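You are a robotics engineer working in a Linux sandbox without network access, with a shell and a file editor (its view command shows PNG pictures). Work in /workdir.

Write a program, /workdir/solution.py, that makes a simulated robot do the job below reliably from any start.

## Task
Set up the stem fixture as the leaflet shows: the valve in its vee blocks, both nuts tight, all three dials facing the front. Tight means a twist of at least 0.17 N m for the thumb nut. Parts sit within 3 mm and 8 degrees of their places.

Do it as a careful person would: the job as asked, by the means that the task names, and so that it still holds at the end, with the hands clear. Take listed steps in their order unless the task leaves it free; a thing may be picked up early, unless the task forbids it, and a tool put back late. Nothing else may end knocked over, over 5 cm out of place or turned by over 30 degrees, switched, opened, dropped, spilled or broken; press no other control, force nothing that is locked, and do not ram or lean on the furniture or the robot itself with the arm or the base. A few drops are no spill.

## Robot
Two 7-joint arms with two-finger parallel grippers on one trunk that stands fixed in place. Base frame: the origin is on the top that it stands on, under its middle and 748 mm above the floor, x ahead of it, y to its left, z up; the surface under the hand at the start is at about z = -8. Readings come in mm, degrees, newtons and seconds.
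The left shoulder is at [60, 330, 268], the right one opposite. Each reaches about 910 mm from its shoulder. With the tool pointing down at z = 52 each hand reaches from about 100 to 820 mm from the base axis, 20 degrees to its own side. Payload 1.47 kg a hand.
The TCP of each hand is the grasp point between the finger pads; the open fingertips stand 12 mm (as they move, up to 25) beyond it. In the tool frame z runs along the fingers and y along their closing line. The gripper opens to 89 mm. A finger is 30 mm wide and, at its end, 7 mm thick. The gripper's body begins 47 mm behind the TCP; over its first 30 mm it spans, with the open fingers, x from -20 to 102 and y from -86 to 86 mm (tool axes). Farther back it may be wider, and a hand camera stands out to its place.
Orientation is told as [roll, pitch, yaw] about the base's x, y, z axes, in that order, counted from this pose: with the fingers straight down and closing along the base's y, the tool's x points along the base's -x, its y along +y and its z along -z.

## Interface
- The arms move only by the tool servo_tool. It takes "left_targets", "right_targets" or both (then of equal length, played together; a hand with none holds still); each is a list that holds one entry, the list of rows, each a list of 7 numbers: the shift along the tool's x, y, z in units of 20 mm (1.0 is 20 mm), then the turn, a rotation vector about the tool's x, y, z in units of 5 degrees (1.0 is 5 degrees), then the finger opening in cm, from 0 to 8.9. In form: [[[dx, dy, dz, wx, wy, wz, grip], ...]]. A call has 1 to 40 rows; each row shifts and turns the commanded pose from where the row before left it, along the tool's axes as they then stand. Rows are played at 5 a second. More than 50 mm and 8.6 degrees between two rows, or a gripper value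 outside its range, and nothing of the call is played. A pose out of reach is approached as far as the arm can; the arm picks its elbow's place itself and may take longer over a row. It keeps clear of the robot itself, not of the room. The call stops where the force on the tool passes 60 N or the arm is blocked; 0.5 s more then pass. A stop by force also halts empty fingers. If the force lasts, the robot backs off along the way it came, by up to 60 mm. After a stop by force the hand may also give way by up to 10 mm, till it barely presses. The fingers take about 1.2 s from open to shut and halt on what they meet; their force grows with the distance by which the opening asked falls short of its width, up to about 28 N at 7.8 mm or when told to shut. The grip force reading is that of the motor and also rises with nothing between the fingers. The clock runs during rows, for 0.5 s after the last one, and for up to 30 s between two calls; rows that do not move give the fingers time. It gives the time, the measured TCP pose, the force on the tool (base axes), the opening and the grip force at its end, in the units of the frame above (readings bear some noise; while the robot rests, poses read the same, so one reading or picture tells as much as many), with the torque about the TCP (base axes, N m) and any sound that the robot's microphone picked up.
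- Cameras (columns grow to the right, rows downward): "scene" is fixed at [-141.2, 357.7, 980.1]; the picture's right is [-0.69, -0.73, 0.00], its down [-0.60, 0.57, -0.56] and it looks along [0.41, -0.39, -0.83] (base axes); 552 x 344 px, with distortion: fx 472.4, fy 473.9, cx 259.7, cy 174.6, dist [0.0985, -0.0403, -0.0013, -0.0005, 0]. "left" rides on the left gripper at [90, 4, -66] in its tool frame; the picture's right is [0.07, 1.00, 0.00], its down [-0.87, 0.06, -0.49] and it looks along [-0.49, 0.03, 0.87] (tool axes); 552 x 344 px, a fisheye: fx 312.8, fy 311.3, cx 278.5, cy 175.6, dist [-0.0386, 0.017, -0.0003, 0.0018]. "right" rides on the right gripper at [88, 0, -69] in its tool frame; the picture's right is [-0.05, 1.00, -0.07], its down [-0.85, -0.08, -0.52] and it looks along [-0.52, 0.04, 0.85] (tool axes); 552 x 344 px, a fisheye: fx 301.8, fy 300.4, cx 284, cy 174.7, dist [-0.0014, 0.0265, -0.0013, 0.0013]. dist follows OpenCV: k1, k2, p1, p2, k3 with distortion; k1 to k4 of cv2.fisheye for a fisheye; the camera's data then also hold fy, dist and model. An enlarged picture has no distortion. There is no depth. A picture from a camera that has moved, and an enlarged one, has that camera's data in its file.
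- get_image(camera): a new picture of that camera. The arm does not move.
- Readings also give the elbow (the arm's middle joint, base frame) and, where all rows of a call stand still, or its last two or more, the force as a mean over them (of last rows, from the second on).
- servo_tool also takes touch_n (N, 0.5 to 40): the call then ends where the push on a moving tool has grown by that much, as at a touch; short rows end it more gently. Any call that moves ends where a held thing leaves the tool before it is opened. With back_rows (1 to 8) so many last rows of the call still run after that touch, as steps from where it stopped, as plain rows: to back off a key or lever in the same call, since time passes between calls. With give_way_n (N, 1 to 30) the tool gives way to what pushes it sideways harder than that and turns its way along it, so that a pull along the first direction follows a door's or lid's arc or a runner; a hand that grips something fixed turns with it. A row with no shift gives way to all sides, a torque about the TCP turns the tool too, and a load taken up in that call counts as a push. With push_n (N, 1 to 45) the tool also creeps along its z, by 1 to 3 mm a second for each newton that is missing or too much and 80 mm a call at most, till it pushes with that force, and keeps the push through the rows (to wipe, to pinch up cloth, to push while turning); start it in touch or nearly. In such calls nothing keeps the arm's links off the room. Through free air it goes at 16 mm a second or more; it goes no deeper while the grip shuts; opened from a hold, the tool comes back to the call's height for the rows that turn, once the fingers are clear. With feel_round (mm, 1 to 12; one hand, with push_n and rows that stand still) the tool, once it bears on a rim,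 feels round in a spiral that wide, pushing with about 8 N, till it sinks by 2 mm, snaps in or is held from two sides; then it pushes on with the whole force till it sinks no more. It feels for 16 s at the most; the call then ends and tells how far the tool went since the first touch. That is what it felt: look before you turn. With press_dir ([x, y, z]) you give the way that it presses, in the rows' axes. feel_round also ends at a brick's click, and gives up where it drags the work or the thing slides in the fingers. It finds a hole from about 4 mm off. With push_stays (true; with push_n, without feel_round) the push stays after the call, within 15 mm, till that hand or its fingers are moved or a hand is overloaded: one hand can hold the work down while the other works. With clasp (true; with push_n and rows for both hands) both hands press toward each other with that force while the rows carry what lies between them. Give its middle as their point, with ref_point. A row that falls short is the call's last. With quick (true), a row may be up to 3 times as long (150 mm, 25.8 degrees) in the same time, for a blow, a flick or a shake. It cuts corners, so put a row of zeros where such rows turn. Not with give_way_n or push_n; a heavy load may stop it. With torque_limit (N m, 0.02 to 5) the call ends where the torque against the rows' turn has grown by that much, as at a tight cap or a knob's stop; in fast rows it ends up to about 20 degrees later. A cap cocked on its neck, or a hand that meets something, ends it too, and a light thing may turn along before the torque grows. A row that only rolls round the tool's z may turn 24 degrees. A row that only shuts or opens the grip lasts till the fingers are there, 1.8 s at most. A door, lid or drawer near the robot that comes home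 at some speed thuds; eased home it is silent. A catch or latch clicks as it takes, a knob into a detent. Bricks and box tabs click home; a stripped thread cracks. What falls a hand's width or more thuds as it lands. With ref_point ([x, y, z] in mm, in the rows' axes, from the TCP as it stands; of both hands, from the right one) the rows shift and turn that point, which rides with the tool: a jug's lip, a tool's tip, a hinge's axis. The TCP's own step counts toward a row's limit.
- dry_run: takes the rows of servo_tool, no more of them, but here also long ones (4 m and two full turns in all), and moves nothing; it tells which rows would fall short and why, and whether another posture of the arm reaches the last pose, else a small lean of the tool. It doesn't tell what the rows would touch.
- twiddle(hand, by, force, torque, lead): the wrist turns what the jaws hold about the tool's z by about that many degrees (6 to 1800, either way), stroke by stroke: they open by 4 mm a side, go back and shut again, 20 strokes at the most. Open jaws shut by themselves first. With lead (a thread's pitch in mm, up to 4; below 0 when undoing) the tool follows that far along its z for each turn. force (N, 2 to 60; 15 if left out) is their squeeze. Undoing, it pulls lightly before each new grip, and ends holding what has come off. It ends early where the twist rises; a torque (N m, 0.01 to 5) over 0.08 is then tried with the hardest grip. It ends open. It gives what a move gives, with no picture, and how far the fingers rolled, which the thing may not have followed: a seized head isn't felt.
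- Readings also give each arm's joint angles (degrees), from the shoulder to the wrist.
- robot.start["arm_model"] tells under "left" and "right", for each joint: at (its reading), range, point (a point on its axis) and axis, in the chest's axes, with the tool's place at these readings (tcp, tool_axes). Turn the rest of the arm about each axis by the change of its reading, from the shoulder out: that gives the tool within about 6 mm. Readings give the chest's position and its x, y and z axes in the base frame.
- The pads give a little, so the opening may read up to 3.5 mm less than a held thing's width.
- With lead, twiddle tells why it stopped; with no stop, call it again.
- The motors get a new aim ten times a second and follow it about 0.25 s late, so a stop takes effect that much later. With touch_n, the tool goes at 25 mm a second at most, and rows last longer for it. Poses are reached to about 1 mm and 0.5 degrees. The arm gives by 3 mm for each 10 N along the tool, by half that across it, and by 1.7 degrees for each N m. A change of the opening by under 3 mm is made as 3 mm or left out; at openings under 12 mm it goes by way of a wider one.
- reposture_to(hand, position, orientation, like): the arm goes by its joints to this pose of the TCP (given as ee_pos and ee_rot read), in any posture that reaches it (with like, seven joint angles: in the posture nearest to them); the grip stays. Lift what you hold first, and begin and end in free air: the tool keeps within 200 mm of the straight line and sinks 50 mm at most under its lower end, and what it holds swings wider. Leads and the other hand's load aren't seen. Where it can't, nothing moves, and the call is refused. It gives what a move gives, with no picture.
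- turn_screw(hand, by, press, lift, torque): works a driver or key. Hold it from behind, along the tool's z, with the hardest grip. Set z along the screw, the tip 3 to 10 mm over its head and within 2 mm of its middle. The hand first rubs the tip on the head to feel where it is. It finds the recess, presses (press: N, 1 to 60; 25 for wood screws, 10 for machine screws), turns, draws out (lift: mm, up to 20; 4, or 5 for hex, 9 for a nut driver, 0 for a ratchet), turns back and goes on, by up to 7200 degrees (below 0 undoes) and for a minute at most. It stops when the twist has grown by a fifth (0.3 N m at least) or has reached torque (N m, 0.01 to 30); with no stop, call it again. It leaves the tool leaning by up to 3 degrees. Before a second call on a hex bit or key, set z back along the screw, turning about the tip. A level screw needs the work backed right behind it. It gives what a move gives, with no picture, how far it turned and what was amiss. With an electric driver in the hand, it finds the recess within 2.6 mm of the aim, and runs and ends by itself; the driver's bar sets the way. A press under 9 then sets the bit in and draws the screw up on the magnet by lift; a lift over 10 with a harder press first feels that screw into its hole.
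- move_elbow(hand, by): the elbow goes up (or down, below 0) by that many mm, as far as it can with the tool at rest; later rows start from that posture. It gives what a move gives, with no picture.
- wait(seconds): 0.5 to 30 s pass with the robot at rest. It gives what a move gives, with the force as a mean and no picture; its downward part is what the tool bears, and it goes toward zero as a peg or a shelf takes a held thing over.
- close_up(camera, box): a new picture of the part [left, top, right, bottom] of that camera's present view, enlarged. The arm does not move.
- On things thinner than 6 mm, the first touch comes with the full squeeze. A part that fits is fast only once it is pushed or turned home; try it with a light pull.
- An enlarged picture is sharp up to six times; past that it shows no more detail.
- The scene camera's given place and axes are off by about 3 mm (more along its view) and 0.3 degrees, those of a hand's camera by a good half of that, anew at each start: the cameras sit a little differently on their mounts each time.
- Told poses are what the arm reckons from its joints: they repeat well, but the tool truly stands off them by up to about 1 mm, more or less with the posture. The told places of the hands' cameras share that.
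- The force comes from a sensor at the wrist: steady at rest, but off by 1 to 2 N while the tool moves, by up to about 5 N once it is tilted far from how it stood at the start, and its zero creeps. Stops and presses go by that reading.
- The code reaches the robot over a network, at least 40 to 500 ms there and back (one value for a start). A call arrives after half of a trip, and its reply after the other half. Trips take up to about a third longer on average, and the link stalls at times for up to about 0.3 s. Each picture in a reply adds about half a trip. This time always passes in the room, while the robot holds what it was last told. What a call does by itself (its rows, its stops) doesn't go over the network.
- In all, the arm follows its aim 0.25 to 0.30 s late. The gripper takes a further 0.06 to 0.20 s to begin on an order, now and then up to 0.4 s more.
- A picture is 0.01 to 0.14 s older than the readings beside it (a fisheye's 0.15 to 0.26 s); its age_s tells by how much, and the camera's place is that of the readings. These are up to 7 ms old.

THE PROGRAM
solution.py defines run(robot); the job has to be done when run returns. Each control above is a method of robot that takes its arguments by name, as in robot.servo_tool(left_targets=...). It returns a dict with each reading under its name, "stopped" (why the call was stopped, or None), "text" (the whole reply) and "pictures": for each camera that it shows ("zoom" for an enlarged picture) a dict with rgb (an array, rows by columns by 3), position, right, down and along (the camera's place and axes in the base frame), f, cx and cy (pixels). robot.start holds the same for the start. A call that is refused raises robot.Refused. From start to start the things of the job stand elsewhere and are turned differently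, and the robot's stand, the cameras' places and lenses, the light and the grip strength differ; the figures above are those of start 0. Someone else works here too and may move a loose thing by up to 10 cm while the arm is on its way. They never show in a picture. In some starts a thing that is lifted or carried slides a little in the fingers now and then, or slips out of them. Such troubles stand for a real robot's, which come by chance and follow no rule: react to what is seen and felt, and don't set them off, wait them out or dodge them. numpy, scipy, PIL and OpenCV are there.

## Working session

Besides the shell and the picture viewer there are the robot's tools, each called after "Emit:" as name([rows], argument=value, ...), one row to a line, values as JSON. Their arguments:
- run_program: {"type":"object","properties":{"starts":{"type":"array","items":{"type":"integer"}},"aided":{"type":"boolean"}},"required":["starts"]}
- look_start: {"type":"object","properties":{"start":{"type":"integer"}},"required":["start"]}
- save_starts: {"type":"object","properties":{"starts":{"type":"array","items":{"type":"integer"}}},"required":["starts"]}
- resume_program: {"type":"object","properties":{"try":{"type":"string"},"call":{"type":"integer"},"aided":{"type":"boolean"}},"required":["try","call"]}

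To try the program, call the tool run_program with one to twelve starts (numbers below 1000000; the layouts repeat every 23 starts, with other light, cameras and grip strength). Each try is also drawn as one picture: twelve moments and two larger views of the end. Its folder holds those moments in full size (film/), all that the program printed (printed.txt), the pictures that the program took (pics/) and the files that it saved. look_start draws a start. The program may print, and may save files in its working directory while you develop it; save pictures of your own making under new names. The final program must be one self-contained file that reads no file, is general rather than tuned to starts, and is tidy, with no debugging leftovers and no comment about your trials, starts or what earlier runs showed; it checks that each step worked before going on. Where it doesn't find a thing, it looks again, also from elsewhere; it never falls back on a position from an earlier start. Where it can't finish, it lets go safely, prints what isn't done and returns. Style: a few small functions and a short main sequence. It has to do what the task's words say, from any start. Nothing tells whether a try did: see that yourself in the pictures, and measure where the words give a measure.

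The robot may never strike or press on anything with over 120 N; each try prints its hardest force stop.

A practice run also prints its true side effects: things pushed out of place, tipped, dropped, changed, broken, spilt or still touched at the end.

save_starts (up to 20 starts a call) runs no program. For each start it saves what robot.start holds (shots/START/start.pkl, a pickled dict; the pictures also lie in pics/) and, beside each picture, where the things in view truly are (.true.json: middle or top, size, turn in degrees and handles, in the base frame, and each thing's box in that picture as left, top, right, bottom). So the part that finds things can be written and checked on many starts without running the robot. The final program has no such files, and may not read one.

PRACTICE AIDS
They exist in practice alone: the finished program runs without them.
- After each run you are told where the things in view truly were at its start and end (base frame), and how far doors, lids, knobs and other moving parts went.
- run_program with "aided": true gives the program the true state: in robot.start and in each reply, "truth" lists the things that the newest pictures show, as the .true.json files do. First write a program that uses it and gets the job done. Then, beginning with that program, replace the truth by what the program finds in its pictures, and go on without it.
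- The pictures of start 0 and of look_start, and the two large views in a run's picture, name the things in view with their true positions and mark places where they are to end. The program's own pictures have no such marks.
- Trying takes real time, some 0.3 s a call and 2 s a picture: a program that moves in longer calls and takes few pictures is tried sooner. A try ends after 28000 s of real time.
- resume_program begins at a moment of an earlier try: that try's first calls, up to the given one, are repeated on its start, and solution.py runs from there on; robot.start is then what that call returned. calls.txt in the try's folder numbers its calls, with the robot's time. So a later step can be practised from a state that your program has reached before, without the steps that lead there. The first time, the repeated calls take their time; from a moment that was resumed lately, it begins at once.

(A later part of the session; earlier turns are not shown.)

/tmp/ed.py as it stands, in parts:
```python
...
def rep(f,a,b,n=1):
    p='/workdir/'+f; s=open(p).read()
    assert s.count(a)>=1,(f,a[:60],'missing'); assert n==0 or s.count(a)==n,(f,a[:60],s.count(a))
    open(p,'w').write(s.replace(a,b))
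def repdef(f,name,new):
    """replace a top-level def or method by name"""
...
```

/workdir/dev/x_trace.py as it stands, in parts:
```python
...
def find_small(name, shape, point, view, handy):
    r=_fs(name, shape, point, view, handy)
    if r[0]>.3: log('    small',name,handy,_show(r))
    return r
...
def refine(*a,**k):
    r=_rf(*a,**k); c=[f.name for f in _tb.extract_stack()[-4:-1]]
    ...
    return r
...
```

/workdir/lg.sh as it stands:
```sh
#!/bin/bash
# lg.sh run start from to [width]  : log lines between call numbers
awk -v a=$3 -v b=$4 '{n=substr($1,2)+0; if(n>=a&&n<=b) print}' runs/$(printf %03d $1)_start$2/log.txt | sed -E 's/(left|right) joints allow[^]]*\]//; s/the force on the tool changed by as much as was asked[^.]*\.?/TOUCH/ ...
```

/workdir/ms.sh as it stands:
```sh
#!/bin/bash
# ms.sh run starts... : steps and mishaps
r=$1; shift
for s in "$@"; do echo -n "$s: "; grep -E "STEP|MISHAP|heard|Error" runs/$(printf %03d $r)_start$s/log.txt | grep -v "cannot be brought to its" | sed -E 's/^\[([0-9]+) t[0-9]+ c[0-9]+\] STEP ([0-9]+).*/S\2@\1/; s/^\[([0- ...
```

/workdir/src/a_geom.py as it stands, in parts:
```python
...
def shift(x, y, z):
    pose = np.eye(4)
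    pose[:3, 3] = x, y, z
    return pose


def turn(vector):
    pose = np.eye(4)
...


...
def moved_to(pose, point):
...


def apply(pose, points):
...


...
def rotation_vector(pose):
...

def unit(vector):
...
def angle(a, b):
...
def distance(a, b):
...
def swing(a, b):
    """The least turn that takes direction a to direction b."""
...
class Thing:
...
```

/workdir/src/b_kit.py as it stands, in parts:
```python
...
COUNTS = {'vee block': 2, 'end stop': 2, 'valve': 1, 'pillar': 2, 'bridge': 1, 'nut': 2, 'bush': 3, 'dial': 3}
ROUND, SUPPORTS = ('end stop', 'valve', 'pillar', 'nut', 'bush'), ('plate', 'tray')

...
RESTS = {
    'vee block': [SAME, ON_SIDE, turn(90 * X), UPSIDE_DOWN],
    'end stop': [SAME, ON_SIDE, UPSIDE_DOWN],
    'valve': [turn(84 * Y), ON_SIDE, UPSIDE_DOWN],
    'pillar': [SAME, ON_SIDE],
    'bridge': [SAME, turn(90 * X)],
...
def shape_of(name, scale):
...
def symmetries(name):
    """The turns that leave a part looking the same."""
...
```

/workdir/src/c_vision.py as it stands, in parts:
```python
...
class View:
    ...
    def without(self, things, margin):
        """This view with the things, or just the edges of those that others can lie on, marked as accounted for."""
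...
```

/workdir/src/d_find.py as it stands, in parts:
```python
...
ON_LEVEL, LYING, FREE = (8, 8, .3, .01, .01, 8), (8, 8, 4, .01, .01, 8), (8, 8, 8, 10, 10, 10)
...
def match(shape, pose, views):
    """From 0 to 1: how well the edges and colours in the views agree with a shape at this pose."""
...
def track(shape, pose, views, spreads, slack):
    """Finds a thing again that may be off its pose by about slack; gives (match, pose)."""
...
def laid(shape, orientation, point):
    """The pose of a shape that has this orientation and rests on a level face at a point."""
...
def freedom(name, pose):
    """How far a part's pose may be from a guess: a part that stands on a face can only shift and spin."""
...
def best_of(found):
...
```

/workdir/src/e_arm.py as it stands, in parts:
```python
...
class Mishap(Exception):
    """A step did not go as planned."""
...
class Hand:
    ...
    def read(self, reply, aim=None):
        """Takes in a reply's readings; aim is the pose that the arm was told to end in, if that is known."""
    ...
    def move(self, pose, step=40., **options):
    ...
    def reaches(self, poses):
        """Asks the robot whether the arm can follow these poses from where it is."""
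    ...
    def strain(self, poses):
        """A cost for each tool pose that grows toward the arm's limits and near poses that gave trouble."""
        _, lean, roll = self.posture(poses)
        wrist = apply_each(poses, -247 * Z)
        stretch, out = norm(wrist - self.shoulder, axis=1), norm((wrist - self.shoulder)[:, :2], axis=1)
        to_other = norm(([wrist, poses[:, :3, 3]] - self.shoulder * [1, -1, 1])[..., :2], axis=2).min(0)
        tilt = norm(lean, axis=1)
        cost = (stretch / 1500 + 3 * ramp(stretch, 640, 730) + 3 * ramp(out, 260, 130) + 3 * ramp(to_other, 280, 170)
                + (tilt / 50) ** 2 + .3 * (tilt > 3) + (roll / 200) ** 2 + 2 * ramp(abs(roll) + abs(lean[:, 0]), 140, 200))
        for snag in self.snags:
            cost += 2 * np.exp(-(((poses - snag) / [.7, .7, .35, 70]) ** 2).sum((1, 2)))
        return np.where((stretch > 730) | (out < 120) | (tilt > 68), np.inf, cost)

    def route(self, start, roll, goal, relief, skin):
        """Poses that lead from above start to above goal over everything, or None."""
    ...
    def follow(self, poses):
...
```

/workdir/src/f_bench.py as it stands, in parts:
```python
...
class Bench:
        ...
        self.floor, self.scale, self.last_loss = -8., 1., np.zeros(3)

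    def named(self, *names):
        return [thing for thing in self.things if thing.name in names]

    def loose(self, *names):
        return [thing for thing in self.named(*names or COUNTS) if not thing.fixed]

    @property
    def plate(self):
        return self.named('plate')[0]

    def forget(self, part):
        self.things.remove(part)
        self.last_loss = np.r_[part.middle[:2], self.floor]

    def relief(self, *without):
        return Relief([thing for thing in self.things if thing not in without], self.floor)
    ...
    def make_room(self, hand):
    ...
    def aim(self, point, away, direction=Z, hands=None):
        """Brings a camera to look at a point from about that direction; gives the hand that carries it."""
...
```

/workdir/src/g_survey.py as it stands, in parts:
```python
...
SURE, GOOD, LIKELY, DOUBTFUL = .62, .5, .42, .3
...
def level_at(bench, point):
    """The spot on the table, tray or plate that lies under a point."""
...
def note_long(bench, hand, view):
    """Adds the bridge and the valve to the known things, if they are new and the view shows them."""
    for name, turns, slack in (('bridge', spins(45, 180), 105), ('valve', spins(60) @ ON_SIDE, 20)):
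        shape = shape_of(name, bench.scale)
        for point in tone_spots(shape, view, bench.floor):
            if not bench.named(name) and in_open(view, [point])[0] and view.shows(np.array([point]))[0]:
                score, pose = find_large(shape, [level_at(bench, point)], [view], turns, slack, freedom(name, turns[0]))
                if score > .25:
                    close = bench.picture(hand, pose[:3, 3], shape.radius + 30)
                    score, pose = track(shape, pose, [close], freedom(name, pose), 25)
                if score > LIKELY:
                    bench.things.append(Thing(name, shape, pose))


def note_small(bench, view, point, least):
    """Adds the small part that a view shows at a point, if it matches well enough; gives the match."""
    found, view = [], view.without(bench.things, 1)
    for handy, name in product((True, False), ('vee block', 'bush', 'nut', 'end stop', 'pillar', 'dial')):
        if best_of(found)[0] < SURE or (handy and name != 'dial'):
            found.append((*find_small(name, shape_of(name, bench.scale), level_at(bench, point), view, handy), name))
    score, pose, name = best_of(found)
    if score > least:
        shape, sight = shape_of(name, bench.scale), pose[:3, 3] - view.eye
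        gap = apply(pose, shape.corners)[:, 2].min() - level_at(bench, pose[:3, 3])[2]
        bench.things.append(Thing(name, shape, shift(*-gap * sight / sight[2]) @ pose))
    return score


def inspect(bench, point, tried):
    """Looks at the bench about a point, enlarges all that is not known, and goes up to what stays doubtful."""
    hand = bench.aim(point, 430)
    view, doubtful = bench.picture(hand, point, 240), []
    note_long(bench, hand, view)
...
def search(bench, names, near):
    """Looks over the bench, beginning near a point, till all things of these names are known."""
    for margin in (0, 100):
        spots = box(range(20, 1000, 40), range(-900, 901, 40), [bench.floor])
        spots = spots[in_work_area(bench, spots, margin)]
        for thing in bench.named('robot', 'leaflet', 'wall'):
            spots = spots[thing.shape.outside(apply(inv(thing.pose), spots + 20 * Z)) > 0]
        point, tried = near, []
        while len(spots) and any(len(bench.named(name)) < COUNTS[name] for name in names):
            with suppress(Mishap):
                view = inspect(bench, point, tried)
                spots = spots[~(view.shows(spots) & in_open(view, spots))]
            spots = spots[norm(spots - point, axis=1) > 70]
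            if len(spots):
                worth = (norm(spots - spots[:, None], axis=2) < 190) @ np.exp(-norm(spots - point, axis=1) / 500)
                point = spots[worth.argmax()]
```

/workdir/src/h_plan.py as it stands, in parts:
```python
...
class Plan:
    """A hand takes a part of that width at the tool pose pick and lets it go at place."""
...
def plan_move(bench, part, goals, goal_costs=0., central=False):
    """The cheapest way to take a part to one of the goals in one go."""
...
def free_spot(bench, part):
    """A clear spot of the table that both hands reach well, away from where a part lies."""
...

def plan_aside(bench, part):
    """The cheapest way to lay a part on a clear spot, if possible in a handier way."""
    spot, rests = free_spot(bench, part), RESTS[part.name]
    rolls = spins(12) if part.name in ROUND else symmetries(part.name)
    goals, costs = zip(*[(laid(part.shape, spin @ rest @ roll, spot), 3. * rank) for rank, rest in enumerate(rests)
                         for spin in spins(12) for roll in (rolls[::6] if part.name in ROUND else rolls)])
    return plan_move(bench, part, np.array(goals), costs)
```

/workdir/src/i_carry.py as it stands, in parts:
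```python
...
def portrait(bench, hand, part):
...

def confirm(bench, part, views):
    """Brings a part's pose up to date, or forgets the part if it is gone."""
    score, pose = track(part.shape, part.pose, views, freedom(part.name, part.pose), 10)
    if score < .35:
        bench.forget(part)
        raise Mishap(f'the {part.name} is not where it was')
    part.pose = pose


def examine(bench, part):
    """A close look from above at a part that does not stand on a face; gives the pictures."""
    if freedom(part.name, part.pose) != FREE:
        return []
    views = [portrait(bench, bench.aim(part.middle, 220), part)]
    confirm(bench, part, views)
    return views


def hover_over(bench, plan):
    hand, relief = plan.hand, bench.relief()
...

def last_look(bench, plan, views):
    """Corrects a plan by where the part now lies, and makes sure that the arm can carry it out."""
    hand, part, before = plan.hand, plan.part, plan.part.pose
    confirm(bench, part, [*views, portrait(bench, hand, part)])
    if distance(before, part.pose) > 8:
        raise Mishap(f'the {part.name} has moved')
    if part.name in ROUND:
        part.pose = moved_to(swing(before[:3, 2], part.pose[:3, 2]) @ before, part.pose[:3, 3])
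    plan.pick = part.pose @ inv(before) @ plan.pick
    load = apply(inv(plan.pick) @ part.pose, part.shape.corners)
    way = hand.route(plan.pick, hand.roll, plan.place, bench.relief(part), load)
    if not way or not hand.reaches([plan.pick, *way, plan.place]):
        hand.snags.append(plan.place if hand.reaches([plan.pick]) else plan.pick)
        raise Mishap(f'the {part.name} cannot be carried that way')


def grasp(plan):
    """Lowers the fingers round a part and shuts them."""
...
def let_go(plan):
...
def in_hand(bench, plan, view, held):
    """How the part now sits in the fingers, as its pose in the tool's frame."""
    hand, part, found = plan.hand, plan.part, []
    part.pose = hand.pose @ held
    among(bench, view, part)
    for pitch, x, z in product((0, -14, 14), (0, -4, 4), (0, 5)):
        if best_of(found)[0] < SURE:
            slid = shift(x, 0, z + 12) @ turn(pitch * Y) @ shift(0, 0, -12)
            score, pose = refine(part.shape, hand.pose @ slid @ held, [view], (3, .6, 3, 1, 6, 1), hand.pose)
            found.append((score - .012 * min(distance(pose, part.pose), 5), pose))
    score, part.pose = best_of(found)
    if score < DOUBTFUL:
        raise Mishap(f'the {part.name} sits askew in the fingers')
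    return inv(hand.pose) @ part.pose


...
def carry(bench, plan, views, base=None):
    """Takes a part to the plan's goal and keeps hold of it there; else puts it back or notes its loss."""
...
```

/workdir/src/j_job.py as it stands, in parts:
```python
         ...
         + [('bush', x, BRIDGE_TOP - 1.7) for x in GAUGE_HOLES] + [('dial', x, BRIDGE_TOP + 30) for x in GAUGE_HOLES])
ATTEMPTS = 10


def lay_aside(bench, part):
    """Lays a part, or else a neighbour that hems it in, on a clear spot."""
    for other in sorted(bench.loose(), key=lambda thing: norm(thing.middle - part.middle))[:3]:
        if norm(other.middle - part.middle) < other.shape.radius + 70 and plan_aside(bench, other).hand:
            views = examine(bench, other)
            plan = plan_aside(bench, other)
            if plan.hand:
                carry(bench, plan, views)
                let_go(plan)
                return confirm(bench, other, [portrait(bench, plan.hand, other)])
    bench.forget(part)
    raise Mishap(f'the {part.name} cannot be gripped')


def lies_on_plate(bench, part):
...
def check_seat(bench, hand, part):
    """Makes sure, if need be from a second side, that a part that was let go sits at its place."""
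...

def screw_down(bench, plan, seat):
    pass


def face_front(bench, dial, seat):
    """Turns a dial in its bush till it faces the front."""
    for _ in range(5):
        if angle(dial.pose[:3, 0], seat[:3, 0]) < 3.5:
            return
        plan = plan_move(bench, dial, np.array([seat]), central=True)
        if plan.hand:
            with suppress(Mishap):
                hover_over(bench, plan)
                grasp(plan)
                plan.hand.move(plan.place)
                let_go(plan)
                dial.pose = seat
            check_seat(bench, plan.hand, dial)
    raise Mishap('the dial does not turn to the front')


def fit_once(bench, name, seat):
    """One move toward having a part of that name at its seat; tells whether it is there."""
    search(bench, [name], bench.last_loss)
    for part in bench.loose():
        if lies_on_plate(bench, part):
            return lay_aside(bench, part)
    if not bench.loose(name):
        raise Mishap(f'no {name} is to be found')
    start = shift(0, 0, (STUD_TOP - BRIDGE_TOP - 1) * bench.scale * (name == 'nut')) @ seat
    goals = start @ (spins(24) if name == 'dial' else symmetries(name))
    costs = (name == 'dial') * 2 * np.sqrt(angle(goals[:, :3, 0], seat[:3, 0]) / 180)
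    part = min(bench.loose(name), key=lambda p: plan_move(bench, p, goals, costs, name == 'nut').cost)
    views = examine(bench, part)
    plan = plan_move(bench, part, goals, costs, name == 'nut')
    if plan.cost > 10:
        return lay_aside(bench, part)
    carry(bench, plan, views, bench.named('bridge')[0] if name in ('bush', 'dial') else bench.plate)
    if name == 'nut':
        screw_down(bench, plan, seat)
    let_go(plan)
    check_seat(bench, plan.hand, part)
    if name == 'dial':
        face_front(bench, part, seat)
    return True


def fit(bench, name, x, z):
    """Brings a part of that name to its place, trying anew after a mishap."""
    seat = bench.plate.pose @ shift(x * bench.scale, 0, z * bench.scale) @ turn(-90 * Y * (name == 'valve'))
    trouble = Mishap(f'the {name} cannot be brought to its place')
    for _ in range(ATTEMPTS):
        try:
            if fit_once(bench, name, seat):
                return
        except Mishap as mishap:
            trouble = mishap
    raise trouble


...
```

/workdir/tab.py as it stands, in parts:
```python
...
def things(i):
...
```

```bash
cd /workdir && cat > /tmp/e.py <<'EOF'
exec(open('/workdir/dev/ed.py').read())
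rep('src/b_kit.py',"ROUND, SUPPORTS =","SMALL = 'vee block', 'bush', 'nut', 'end stop', 'pillar', 'dial'\nROUND, SUPPORTS =")
repdef('src/g_survey.py','note_small','''
def note_small(bench, view, point, least):
    """Adds the small part that a view shows at a point, if it matches well enough; gives the match.

    Among like matches, a part that is still missing and that lies in a usual way is preferred.
    """
    found, view = [(0, 0, None, None)], view.without(bench.things, 1)
    for handy, name in product((True, False), SMALL):
        if best_of(found)[0] < SURE or (handy and name != 'dial'):
            score, pose = find_small(name, shape_of(name, bench.scale), level_at(bench, point), view, handy)
            found.append((score - .15 * (not bench.lacks(name)) - .06 * (not handy), score, pose, name))
    _, score, pose, name = best_of(found)
    if score > least:
        shape, sight = shape_of(name, bench.scale), pose[:3, 3] - view.eye
        gap = apply(pose, shape.corners)[:, 2].min() - level_at(bench, pose[:3, 3])[2]
        bench.things.append(Thing(name, shape, shift(*-gap * sight / sight[2]) @ pose))
    return score
''')
rep('src/g_survey.py',"any(len(bench.named(name)) < COUNTS[name] for name in names)","any(map(bench.lacks, names))")
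rep('src/g_survey.py',"if not bench.named(name) and in_open","if bench.lacks(name) and in_open")
rep('src/f_bench.py',"""    @property
    def plate(self):""","""    def lacks(self, name):
        return len(self.named(name)) < COUNTS[name]

    @property
    def plate(self):""")
rep('src/e_arm.py',"""            cost += 2 * np.exp(-(((poses - snag) / [.7, .7, .35, 70]) ** 2).sum((1, 2)))
        return np.where((stretch > 730) | (out < 120) | (tilt > 68), np.inf, cost)""",
"""            cost += (2 * np.exp(-(((poses - snag) / [.7, .7, .35, 70]) ** 2).sum((1, 2)))
                     + .8 * np.exp(-(norm(wrist - apply(snag, -247 * Z), axis=1) / 60) ** 2))
        return np.where((stretch > 730) | (stretch < 185) | (out < 120) | (tilt > 68), np.inf, cost)""")
repdef('src/i_carry.py','confirm','''
def confirm(bench, part, views):
    """Brings a part's pose up to date, also if it lies another way up, or forgets the part if it is gone."""
    score, pose = track(part.shape, part.pose, views, freedom(part.name, part.pose), 10)
    found = [(score + .06, score, pose)]
    for view, handy in product(views[-2:], (True, False)) if part.name in SMALL and score < SURE else ():
        _, guess = find_small(part.name, part.shape, level_at(bench, part.middle), view.without(view.screens, 1), handy)
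        if guess is not None:
            score, pose = refine(part.shape, guess, views, freedom(part.name, guess))
            found.append((score, score, pose))
    _, score, pose = best_of(found)
    if score < .35:
        bench.forget(part)
        raise Mishap(f'the {part.name} is not where it was')
    part.pose = pose
''')
repdef('src/i_carry.py','examine','''
def examine(bench, part):
    """Close looks from two sides at a part that does not stand on a face; gives the pictures."""
    if freedom(part.name, part.pose) != FREE:
        return []
    across = .35 * unit(np.cross(Z, part.pose[:3, 2] + .2 * part.pose[:3, 0]))
    views = [portrait(bench, bench.aim(part.middle, 220, unit(Z + side)), part) for side in (across, -across)]
    confirm(bench, part, views)
    return views
''')
repdef('src/i_carry.py','last_look','''
def last_look(bench, plan, views):
    """Corrects a plan by where the part now lies."""
    part, before = plan.part, plan.part.pose
    confirm(bench, part, [*views, portrait(bench, plan.hand, part)])
    part.pose = min(part.pose @ symmetries(part.name), key=lambda pose: norm(pose - before))
    if distance(before, part.pose) > 8 or norm(rotation_vector(inv(before) @ part.pose)) > 20:
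        raise Mishap(f'the {part.name} has moved')
    if part.name in ROUND:
        part.pose = moved_to(swing(before[:3, 2], part.pose[:3, 2]) @ before, part.pose[:3, 3])
    plan.pick = part.pose @ inv(before) @ plan.pick
''')
rep('src/i_carry.py',"    if score < DOUBTFUL:\n        raise Mishap(f'the {part.name} sits askew","    if score < .22:\n        raise Mishap(f'the {part.name} sits askew")
repdef('src/h_plan.py','plan_aside','''
def plan_aside(bench, part):
    """The cheapest way to lay a part on a clear spot, if possible in a handier way."""
    spot, rolls = free_spot(bench, part), spins(2) if part.name in ROUND else symmetries(part.name)
    goals, ranks = zip(*[(laid(part.shape, spin @ rest @ roll, spot), rank) for rank, rest in enumerate(RESTS[part.name])
                         for spin in spins(12) for roll in rolls])
    return plan_move(bench, part, np.array(goals), 3 * np.array(ranks) * (part.name not in ('dial', 'valve')))


def rehearsed(bench, planner, *arguments):
    """The planner's cheapest plan that the robot says the arm can follow."""
    for _ in range(12):
        plan = planner(bench, *arguments)
        if not plan.hand:
            break
        bench.make_room(plan.hand)
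        hand, relief, way = plan.hand, bench.relief(plan.part), [plan.hand.aim]
        load = apply(inv(plan.pick) @ plan.part.pose, plan.part.shape.corners)
        for goal, roll in ((plan.pick, hand.roll), (plan.place, 0)):
            leg = hand.route(way[-1], roll, goal, relief, load) or []
            way += leg[::len(leg) // 16 + 1] + leg[-1:] + [goal]
            if not leg or not hand.reaches(way):
                hand.snags.append(goal)
                break
        else:
            return plan
    return Plan()
''')
repdef('src/j_job.py','lay_aside','''
def lay_aside(bench, part):
    """Lays a part, or else a neighbour that hems it in, on a clear spot."""
    for other in sorted(bench.loose(), key=lambda thing: norm(thing.middle - part.middle))[:3]:
        if norm(other.middle - part.middle) < other.shape.radius + 70:
            views = examine(bench, other)
            plan = rehearsed(bench, plan_aside, other)
            if plan.hand:
                carry(bench, plan, views)
                let_go(plan)
                return confirm(bench, other, [portrait(bench, plan.hand, other)])
    bench.forget(part)
    raise Mishap(f'the {part.name} cannot be gripped')
''')
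repdef('src/j_job.py','screw_down','''
def take_again(bench, part, goal):
    """Grips a part on the fixture squarely from above, so that it can be turned about its own axis."""
    plan = rehearsed(bench, plan_move, part, np.array([goal]), 0, True)
    if not plan.hand:
        raise Mishap(f'the {part.name} cannot be gripped')
    hover_over(bench, plan)
    grasp(plan)
    return plan


def screw_down(bench, nut, seat):
    """Turns a nut till it has withstood the tightening twist twice; tells whether it has, down on the bridge."""
    plan, stalls = take_again(bench, nut, nut.pose), 0
    hand = plan.hand
    for _ in range(8):
        lead = PITCH if hand.pose[2, 3] - plan.pick[2, 3] > seat[2, 3] - nut.pose[2, 3] + 1 else .05
        hand.read(hand.robot.twiddle(hand=hand.side, by=1080, lead=lead, torque=TIGHTENING))
        stalls = stalls + 1 if 'rose to the torque' in hand.reply['text'] else 0
        if stalls == 2:
            break
    let_go(plan)
    nut.pose = seat
    check_seat(bench, hand, nut)
    return stalls == 2
''')
repdef('src/j_job.py','face_front','''
def face_front(bench, dial, seat):
    """Turns a dial in its bush toward the front, if need be; tells whether it faces that way."""
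    if angle(dial.pose[:3, 0], seat[:3, 0]) > 3:
        plan = take_again(bench, dial, seat)
        plan.hand.move(plan.place)
        let_go(plan)
        dial.pose = seat
        check_seat(bench, plan.hand, dial)
    return angle(dial.pose[:3, 0], seat[:3, 0]) < 4
''')
repdef('src/j_job.py','fit_once','''
def better_laid_aside(bench, part, goals, costs):
    """Whether a part gets to a goal more easily if it is set down and taken anew on the way."""
    direct = plan_move(bench, part, goals, costs).cost
    aside = plan_aside(bench, part) if direct > 5 else Plan()
    return aside.hand and aside.cost + plan_move(bench, Thing(part.name, part.shape, aside.goal), goals, costs).cost < direct - 1


def bring(bench, name, seat):
    """One move toward having a part of that name at its seat; gives the part once it is there."""
    search(bench, [name], bench.last_loss)
    for part in bench.loose():
        if lies_on_plate(bench, part):
            return lay_aside(bench, part)
    if not bench.loose(name):
        raise Mishap(f'no {name} is to be found')
    goals = seat @ (spins(24) if name == 'dial' else symmetries(name))
    costs = (name == 'dial') * 2 * np.sqrt(angle(goals[:, :3, 0], seat[:3, 0]) / 180)
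    part = min(bench.loose(name), key=lambda p: plan_move(bench, p, goals, costs).cost)
    if better_laid_aside(bench, part, goals, costs):
        return lay_aside(bench, part)
    views = examine(bench, part)
    plan = rehearsed(bench, plan_move, part, goals, costs)
    if not plan.hand:
        return lay_aside(bench, part)
    carry(bench, plan, views, bench.named('bridge')[0] if name in ('bush', 'dial') else bench.plate)
    let_go(plan)
    check_seat(bench, plan.hand, part)
    return part


def persist(step, *arguments):
    """Repeats a step till it gives a result, also after mishaps."""
    trouble = Mishap('it does not come right')
    for _ in range(ATTEMPTS):
        try:
            if result := step(*arguments):
                return result
        except Mishap as mishap:
            trouble = mishap
    raise trouble
''')
repdef('src/j_job.py','fit','''
def fit(bench, name, x, z):
    """Does one of the leaflet's steps."""
    seat = bench.plate.pose @ shift(x * bench.scale, 0, z * bench.scale) @ turn(-90 * Y * (name == 'valve'))
    part = persist(bring, bench, name, seat @ shift(0, 0, THREAD * (name == 'nut')))
    if name in ('nut', 'dial'):
        persist(screw_down if name == 'nut' else face_front, bench, part, seat)
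''')
rep('src/j_job.py',"ATTEMPTS = 10\n","THREAD, PITCH, TIGHTENING = 7.2, 1.15, .25  # a nut's way along the thread, its way in one turn, its twist in N m\nATTEMPTS = 10\n")
EOF
python3 /tmp/e.py && sed -i 's/cannot be brought to its/does not come right/' ms.sh && python3 build.py dev/x_trace.py
```

```text
1684 lines
```

Emit:
run_program(starts=[0,1], aided=true)

```text
start 0: the program ran to its end; ended at 2678 s after 1283 calls; force stops 0; side effects: none; picture: runs/012_start0/film.png
truly, at the start (base frame, mm): vee block middle [266.0, 415.0, 8.0], turned -97.0 degrees; end stop middle [509.0, 274.0, 11.0], turned -79.0 degrees; spacer pillar middle [273.0, 158.0, 17.0], turned -9.0 degrees; vee block middle [318.0, 98.0, 8.0], turned -71.0 degrees; end stop middle [242.0, 42.0, 11.0], turned 67.0 degrees; spacer pillar middle [189.0, 171.0, 17.0], turned 163.0 degrees; gauge bridge middle [443.0, 99.0, -2.0], turned -74.0 degrees; setting valve middle [291.0, -403.0, 20.0], turned -91.0 degrees; gauge bush middle [484.0, -202.0, 1.0], turned -180.0 degrees; dial gauge middle [378.0, -207.0, 6.0], turned -146.0 degrees; gauge bush middle [306.0, -226.0, 1.0], turned -104.0 degrees; dial gauge middle [208.0, -81.0, 1.0], turned 148.0 degrees; gauge bush middle [251.0, -157.0, 1.0], turned -40.0 degrees; dial gauge middle [382.0, -496.0, 8.0], turned -177.0 degrees; thumb nut middle [223.0, 340.0, -1.0], turned -143.0 degrees; thumb nut middle [284.0, 237.0, -1.0], turned 113.0 degrees
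truly, at the end (base frame, mm): vee block middle [321.0, -99.0, 27.0], turned 92.0 degrees; end stop middle [316.0, 23.0, 30.0], turned -151.0 degrees; spacer pillar middle [315.0, 49.0, 36.0], turned -22.0 degrees; vee block middle [317.0, -13.0, 27.0], turned -88.0 degrees; end stop middle [321.0, -124.0, 30.0], turned 84.0 degrees; spacer pillar middle [322.0, -160.0, 36.0], turned 148.0 degrees; gauge bridge middle [318.0, -56.0, 66.0], turned -88.0 degrees; setting valve middle [319.0, -50.0, 39.0], turned 2.0 degrees; gauge bush middle [319.0, -99.0, 71.0], turned -179.0 degrees; dial gauge middle [378.0, -207.0, 6.0], turned -146.0 degrees; gauge bush middle [160.0, 118.0, 2.0], turned 30.0 degrees; dial gauge middle [208.0, -81.0, 1.0], turned 148.0 degrees; gauge bush middle [317.0, -13.0, 71.0], turned 141.0 degrees; dial gauge middle [382.0, -496.0, 8.0], turned -177.0 degrees; thumb nut middle [322.0, -161.0, 79.0], turned 152.0 degrees; thumb nut middle [315.0, 49.0, 79.0], turned 30.0 degrees
Not done: bush, dial, dial, dial (it does not come right).
cpu 174 wall 3145 pics 228 MB 263

start 1: the program ran to its end; ended at 4514 s after 2345 calls; force stops 0; side effects: none; picture: runs/012_start1/film.png
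truly, at the start (base frame, mm): vee block middle [222.0, 224.0, 6.0], turned -99.0 degrees; end stop middle [375.0, 105.0, 9.0], turned -50.0 degrees; spacer pillar middle [361.0, 34.0, 15.0], turned 14.0 degrees; vee block middle [371.0, 187.0, 6.0], turned -112.0 degrees; end stop middle [410.0, 26.0, 9.0], turned -155.0 degrees; spacer pillar middle [224.0, 74.0, 15.0], turned 131.0 degrees; gauge bridge middle [574.0, 410.0, -4.0], turned 48.0 degrees; setting valve middle [270.0, -281.0, 18.0], turned -128.0 degrees; gauge bush middle [385.0, -65.0, -1.0], turned 138.0 degrees; dial gauge middle [447.0, -25.0, -1.0], turned 85.0 degrees; gauge bush middle [80.0, -158.0, -1.0], turned -54.0 degrees; dial gauge middle [497.0, -267.0, -1.0], turned 133.0 degrees; gauge bush middle [453.0, -104.0, -1.0], turned 78.0 degrees; dial gauge middle [193.0, -178.0, -1.0], turned -15.0 degrees; thumb nut middle [242.0, 399.0, -3.0], turned -122.0 degrees; thumb nut middle [290.0, 335.0, -3.0], turned -57.0 degrees
truly, at the end (base frame, mm): vee block middle [288.0, -26.0, 25.0], turned -95.0 degrees; end stop middle [286.0, -51.0, 28.0], turned -109.0 degrees; spacer pillar middle [301.0, 121.0, 34.0], turned 70.0 degrees; vee block middle [295.0, 59.0, 25.0], turned -95.0 degrees; end stop middle [299.0, 95.0, 28.0], turned 153.0 degrees; spacer pillar middle [283.0, -88.0, 34.0], turned -142.0 degrees; gauge bridge middle [292.0, 16.0, 64.0], turned -95.0 degrees; setting valve middle [292.0, 21.0, 37.0], turned -5.0 degrees; gauge bush middle [297.0, 61.0, 74.0], turned 150.0 degrees; dial gauge middle [301.0, 67.0, 87.0], turned -133.0 degrees; gauge bush middle [291.0, 16.0, 69.0], turned 34.0 degrees; dial gauge middle [497.0, -267.0, -1.0], turned 133.0 degrees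; gauge bush middle [288.0, -28.0, 69.0], turned 37.0 degrees; dial gauge middle [206.0, -170.0, -1.0], turned -21.0 degrees; thumb nut middle [283.0, -88.0, 77.0], turned 13.0 degrees; thumb nut middle [301.0, 121.0, 77.0], turned 153.0 degrees
Not done: dial, dial, dial (the dial sits askew in the fingers).
cpu 399 wall 4844 pics 513 MB 264
```

```bash
cd /workdir && ./ms.sh 12 0 1
```

```text
0: S0@123 [129 vee block is not where it was] S1@157 S2@180 S3@203 S4@225 S5@257 S6@282 S7@305 S8@327 S9@368 S10@412 [443 bush does not go home] [489 bush does not go home] [535 bush does not go home] [580 bush does not go home] S11@623 [658 bush does not sit at its place] [713 bush does not go home] [760 bush does not go home] [806 bush does not go home] [853 bush does not go home] S12@892 
1: S0@213 S1@235 S2@259 S3@282 S4@305 S5@339 S6@361 S7@383 S8@407 S9@447 S10@490 [521 bush does not go home] S11@558 [589 bush does not go home] S12@626 [657 bush does not go home] [700 bush does not go home] [743 bush does not go home] [794 bush does not sit at its place] S13@849 [876 dial sits askew in the fingers] [927 dial sits askew in the fingers] [981 dial does not sit at its place] [1167 dial does not go home] [1371 dial sits askew in the fingers] [1557 dial sits askew in the fingers] [1758 dial sits askew in the fingers] [1954 dial sits askew in the fingers] [2152 dial sits askew in the fingers] [2336 dial sits askew in the fingers] 
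```

View /workdir/runs/012_start1/film.png

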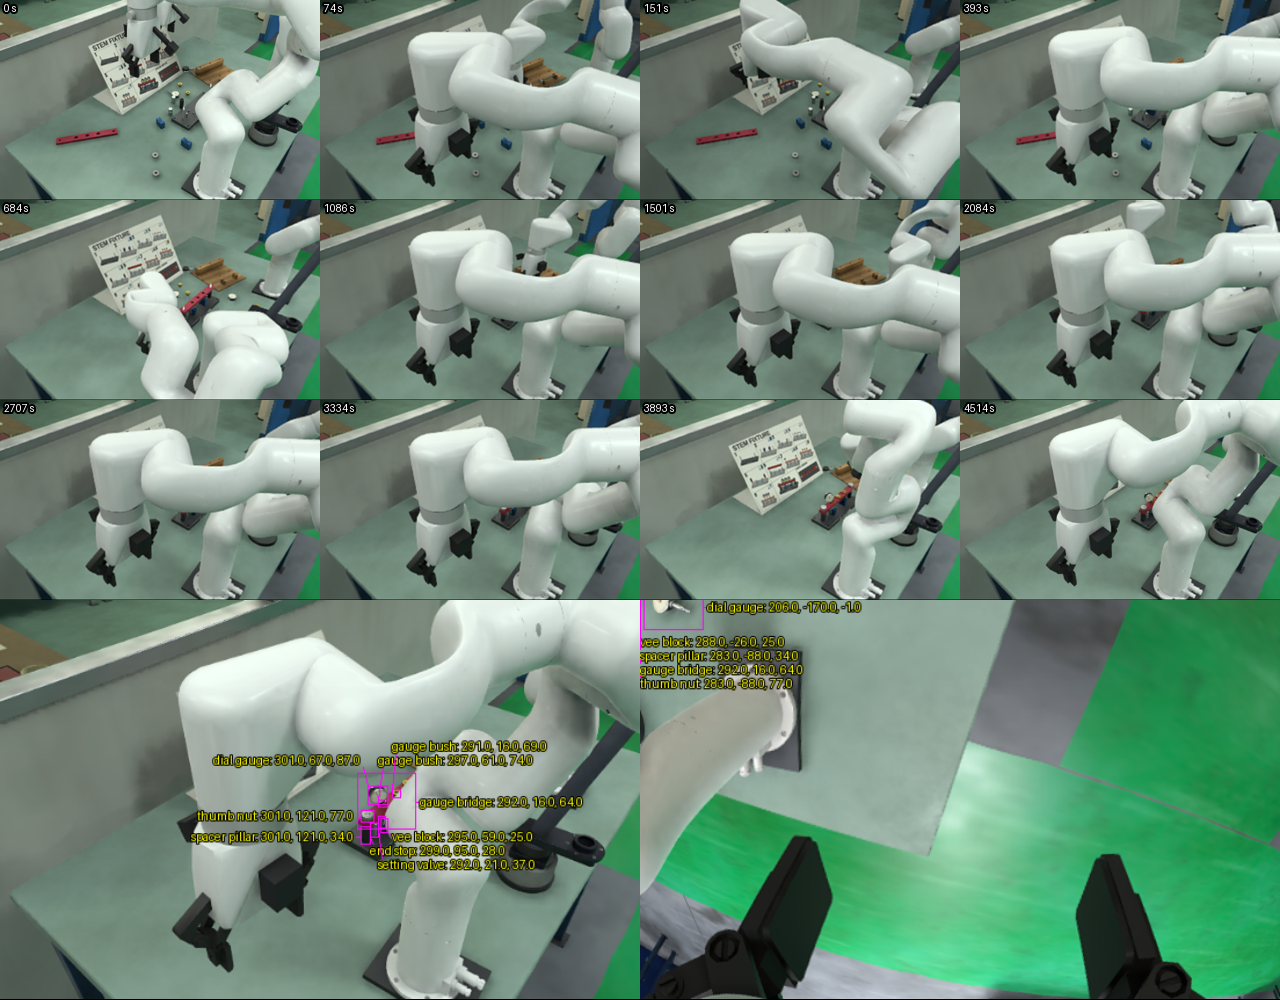

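```bash
cd /workdir && ./lg.sh 12 0 340 368 330 | grep -v "refine in_hand\|plan_move\| err " | tail -28; echo; ./lg.sh 12 0 422 443 420 | grep -v "plan_move\| err "
```

```text
[343] . l 1 [318.6 44.6 134.7] [0 1 136] F [-0.4 -0.5 -0.8] w 24.4 
[344] . l 12 {'touch_n': 3.5} [318.7 45.4 109.4] [0 0 137] F [-0.2 -0.4 0.1] w 24.4 @12 TOUCH
[344] lower [left (318.3 45.4 109.1|x-43 z179/-29) plate(318.7 -55.9 -7.8|x-88 z0/88)] -> True
[345] . l 1 [318.7 45.4 109.4] [0 0 137] F [-0.4 -0.7 -0.4] w 32.4 
[346] . l 5 [318.5 45. 164.7] [0 1 136] F [0. -0.7 -0.5] w 32.4 
[347] . l 1 [318.7 44.9 164.6] [0 1 136] F [-0.2 -0.5 -0.6] w 87.6 
[349] pic 72 left [315.4 48.7 86.4] 39 f 1184
[349] refine seat 0.72 shift [0.4 -0.9 1.4] turn [0.1 0.3 0.7]
[349] check_seat [left nut(315.4 48.7 86.4|x-28 z0/88)] -> None
[349] MISHAP it does not come right
[351] . l 23 [158.1 602.3 327.3] [0 0 170] F [0.2 -0.8 -0.6] w 87.6 
[355] . r 26 [314.4 48.7 157.3] [0 0 -118] F [0.5 0.1 -0.1] w 87.6 
[356] . r 1 [314.6 48.5 157.3] [0 0 -118] F [0.5 0.1 -0.2] w 32.9 
[357] . r 1 [314.7 48.5 150.9] [0 0 -118] F [0.2 0.5 0. ] w 32.9 
[358] . r 11 {'touch_n': 4} [315.3 47.9 107.7] [0 0 -118] F [0.2 0. -0.2] w 32.9 
[359] . r 1 [315.3 47.9 108.9] [0 0 -118] F [0. 0.1 -0.1] w 24.0 
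[360] . r twiddle {'by': 1080, 'lead': 1.15, 'torque': 0.25} [315.4 48.3 104.8] [-1 0 81] F [0.5 0.5 0. ] w 36.0 fingers rolled: 1060.0 strokes: 7
[361] . r twiddle {'by': 1080, 'lead': 1.15, 'torque': 0.25} [315.5 49. 100.4] [0 0 81] F [0.4 0. 0. ] w 36.8 fingers rolled: 900.0 strokes: 6
[362] . r twiddle {'by': 1080, 'lead': 0.05, 'torque': 0.25} [315.6 49.1 98.8] [1 0 -121] F [0.5 0.1 -0.1] w 36.0 fingers rolled: 257.0 strokes: 4 stopped: the twist at the wrist rose to the torque asked for
[363] . r twiddle {'by': 1080, 'lead': 0.05, 'torque': 0.25} [315.8 49.3 98.5] [0 0 -115] F [0.6 0.3 -0.1] w 36.0 fingers rolled: 51.0 strokes: 2 stopped: the twist at the wrist rose to the torque asked for
[364] . r 1 [315.8 49.3 98.5] [0 0 -115] F [0.5 0.2 0. ] w 31.9 
[365] . r 5 [315. 49.1 153.6] [0 0 -115] F [0.4 0.4 -0.5] w 31.9 
[366] . r 1 [315.2 49.3 153.6] [0 0 -115] F [0.3 0.5 -0.5] w 87.6 
[368] pic 73 right [315.4 48.7 79.2] 39 f 1178
[368] refine seat 0.65 shift [0.6 0.9 1.6] turn [-0.4 0.2 -0.4]
[368] check_seat [right nut(315.4 48.7 79.2|x-88 z0/88)] -> None
[368] STEP 9 nut 105.0
[368] MISHAP it does not come right

[422] . r 1 [306.6 -226.1 29.5] [0 0 -136] F [0.3 0.6 0.4] w 19.9 
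[423] . r 3 [306.4 -225.9 49.6] [0 0 -136] F [0.3 0.2 -0.7] w 19.9 
[425] . r 11 [317. -12.7 125.7] [0 0 -133] F [0.6 0.7 -0.4] w 19.9 
[427] pic 79 right [317. -12.6 88.7] 70 f 485
[427] refine in_hand 0.63 shift [-0.3 -0.9 -0.9] turn [-0.4 0.7 -0. ]
[427] refine in_hand 0.22 shift [1.1 0.6 1.7] turn [-5.1 5. -0. ]
[427] refine in_hand 0.11 shift [-1. -1.2 -0.5] turn [2.1 -2. -0. ]
[427] refine in_hand 0.64 shift [2.1 1.7 3.7] turn [-0.6 0.8 -0. ]
[427] refine in_hand 0.20 shift [-0.2 -0.6 -1.1] turn [-3.4 3.4 -0. ]
[427] refine in_hand 0.17 shift [-1.1 -1.7 -0.3] turn [1.1 -0.8 -0. ]
[427] refine in_hand 0.23 shift [-0.5 -0.8 -2.2] turn [1.6 -1.4 -0. ]
[427] refine in_hand 0.64 shift [1.9 1.5 3.2] turn [9.5 -8.6 -0. ]
[427] refine in_hand 0.14 shift [-0.7 -1. -1.2] turn [3.2 -3.1 0. ]
[427] refine in_hand 0.51 shift [2.9 2.6 0.8] turn [8.1 -7.6 -0. ]
[427] refine in_hand 0.30 shift [0. -0.1 -0.5] turn [4.3 -4.2 0.1]
[427] refine in_hand 0.18 shift [-0.5 -0.6 -0.2] turn [1.2 -1.2 0. ]
[427] refine in_hand 0.24 shift [-0.3 -0.1 -0.6] turn [0.3 -0.6 -0. ]
[427] refine in_hand 0.14 shift [0.5 0.2 -1.1] turn [0.8 -1. -0. ]
[427] refine in_hand 0.21 shift [-0.4 -0.1 -0.4] turn [0.4 -0.2 0. ]
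[427] refine in_hand 0.28 shift [-0.9 -1.1 -0.6] turn [-1.1 0.8 -0. ]
[427] refine in_hand 0.12 shift [-0.5 -0.7 -1. ] turn [-4.6 4.2 -0. ]
[427] refine in_hand 0.17 shift [0.1 0. 0.2] turn [2.8 -2.5 0. ]
[427] in_hand [[1.21 bush(316.3 -14.1 96.7|x2 z1/30) right 20.34 (306.4 -225.9 29.7|x44 z180/-107) (317.4 -13.0 98.4|x47 z180/-92)] v79 (0.1 -0.4 27.8|x45 z180/117)] -> (-1.2 0.0 29.1|x45 z179/22)
[427] drift [-0.6 0.1 0. ] -0.13
[428] . r 1 [317.8 -12.5 125.6] [0 1 -133] F [0. 0.4 -0.5] w 19.9 
[429] . r 13 {'touch_n': 3.5} [317.7 -12.4 108.1] [0 1 -133] F [0.1 -0.1 0. ] w 19.9 @10 TOUCH
[430] . r 3 {'push_n': 10, 'feel_round': 3, 'press_dir': [-0.02, -0.01, 1.0]} [317.1 -13.5 106.7] [0 2 -133] F [-1.3 -1.4 2. ] w 19.6 the right tool went since the first touch: [-0.2, -1.0, -1.0] @3 it sank and bears again, or is held from two sides; the commanded pose is now the measured one
[430] lower [right (317.3 -12.2 99.5|x47 z179/24) bridge(318.7 -55.9 66.4|x92 z0/88)] -> False
[431] . r 2 [317.9 -13. 125.3] [0 2 -133] F [0.2 0.2 -0.5] w 19.6 
[433] pic 80 right [317.6 -13.1 87.6] 70 f 487
[433] refine in_hand 0.67 shift [0. -0.1 0.3] turn [-1.4 1.1 0. ]
[433] in_hand [[1.21 bush(317.6 -13.2 96.1|x2 z1/17) right 20.34 (306.4 -225.9 29.7|x44 z180/-107) (317.4 -13.0 98.4|x47 z180/-92)] v80 (-1.2 0.0 29.1|x45 z179/22)] -> (-1.3 0.1 28.8|x45 z177/4)
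[433] drift [-0.3 0.2 0. ] -0.15
[434] . r 1 [316.9 -12. 126. ] [0 2 -133] F [0.5 0.7 -0.3] w 19.6 
[435] . r 13 {'touch_n': 3.5} [317. -12.6 108. ] [0 3 -133] F [0.3 -0.1 0.3] w 19.6 @10 TOUCH
[436] . r 3 {'push_n': 10, 'feel_round': 3, 'press_dir': [-0.05, -0.0, 1.0]} [314.9 -15.8 104.7] [0 5 -133] F [0.5 0.9 0.8] w 19.6 the right tool went since the first touch: [-2.4, -2.9, -3.4] @3 it sank and bears again, or is held from two sides; the commanded pose is now the measured one
[436] lower [right (316.9 -12.7 99.3|x47 z177/43) bridge(318.7 -55.9 66.4|x92 z0/88)] -> False
[437] . r 3 [314.8 -15.4 125.4] [-1 5 -133] F [0.7 0.3 -0.3] w 19.6 
[439] pic 81 right [316.2 -13.9 87.9] 70 f 489
[439] refine in_hand 0.67 shift [-0.2 -0.2 -0.2] turn [1.6 -1.1 -0. ]
[439] in_hand [[1.21 bush(315.3 -14.7 96.3|x2 z5/-121) right 20.34 (306.4 -225.9 29.7|x44 z180/-107) (317.4 -13.0 98.4|x47 z180/-92)] v81 (-1.3 0.1 28.8|x45 z177/4)] -> (-1.5 0.1 28.9|x45 z179/29)
[439] drift [-0.4 -0. 0. ] -0.12
[440] . r 1 [317.4 -12.1 125.1] [0 1 -133] F [0.9 0.4 -0.3] w 19.6 
[441] . r 12 {'touch_n': 3.5} [317.7 -12.2 107.7] [0 1 -133] F [0.1 0.4 0. ] w 19.6 @9 TOUCH
[442] . r 3 {'push_n': 10, 'feel_round': 3, 'press_dir': [-0.01, -0.0, 1.0]} [315.7 -12.7 104.8] [1 1 -133] F [0.2 1.1 -0.5] w 19.6 the right tool went since the first touch: [-1.8, -0.4, -3.1] @3 it sank and bears again, or is held from two sides; the commanded pose is now the measured one
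[442] lower [right (317.6 -12.0 99.4|x47 z179/18) bridge(318.7 -55.9 66.4|x92 z0/88)] -> False
[443] . r 3 [315.5 -13.3 125.3] [1 1 -133] F [0.7 0.9 0. ] w 19.6 
[443] MISHAP the bush does not go home
```

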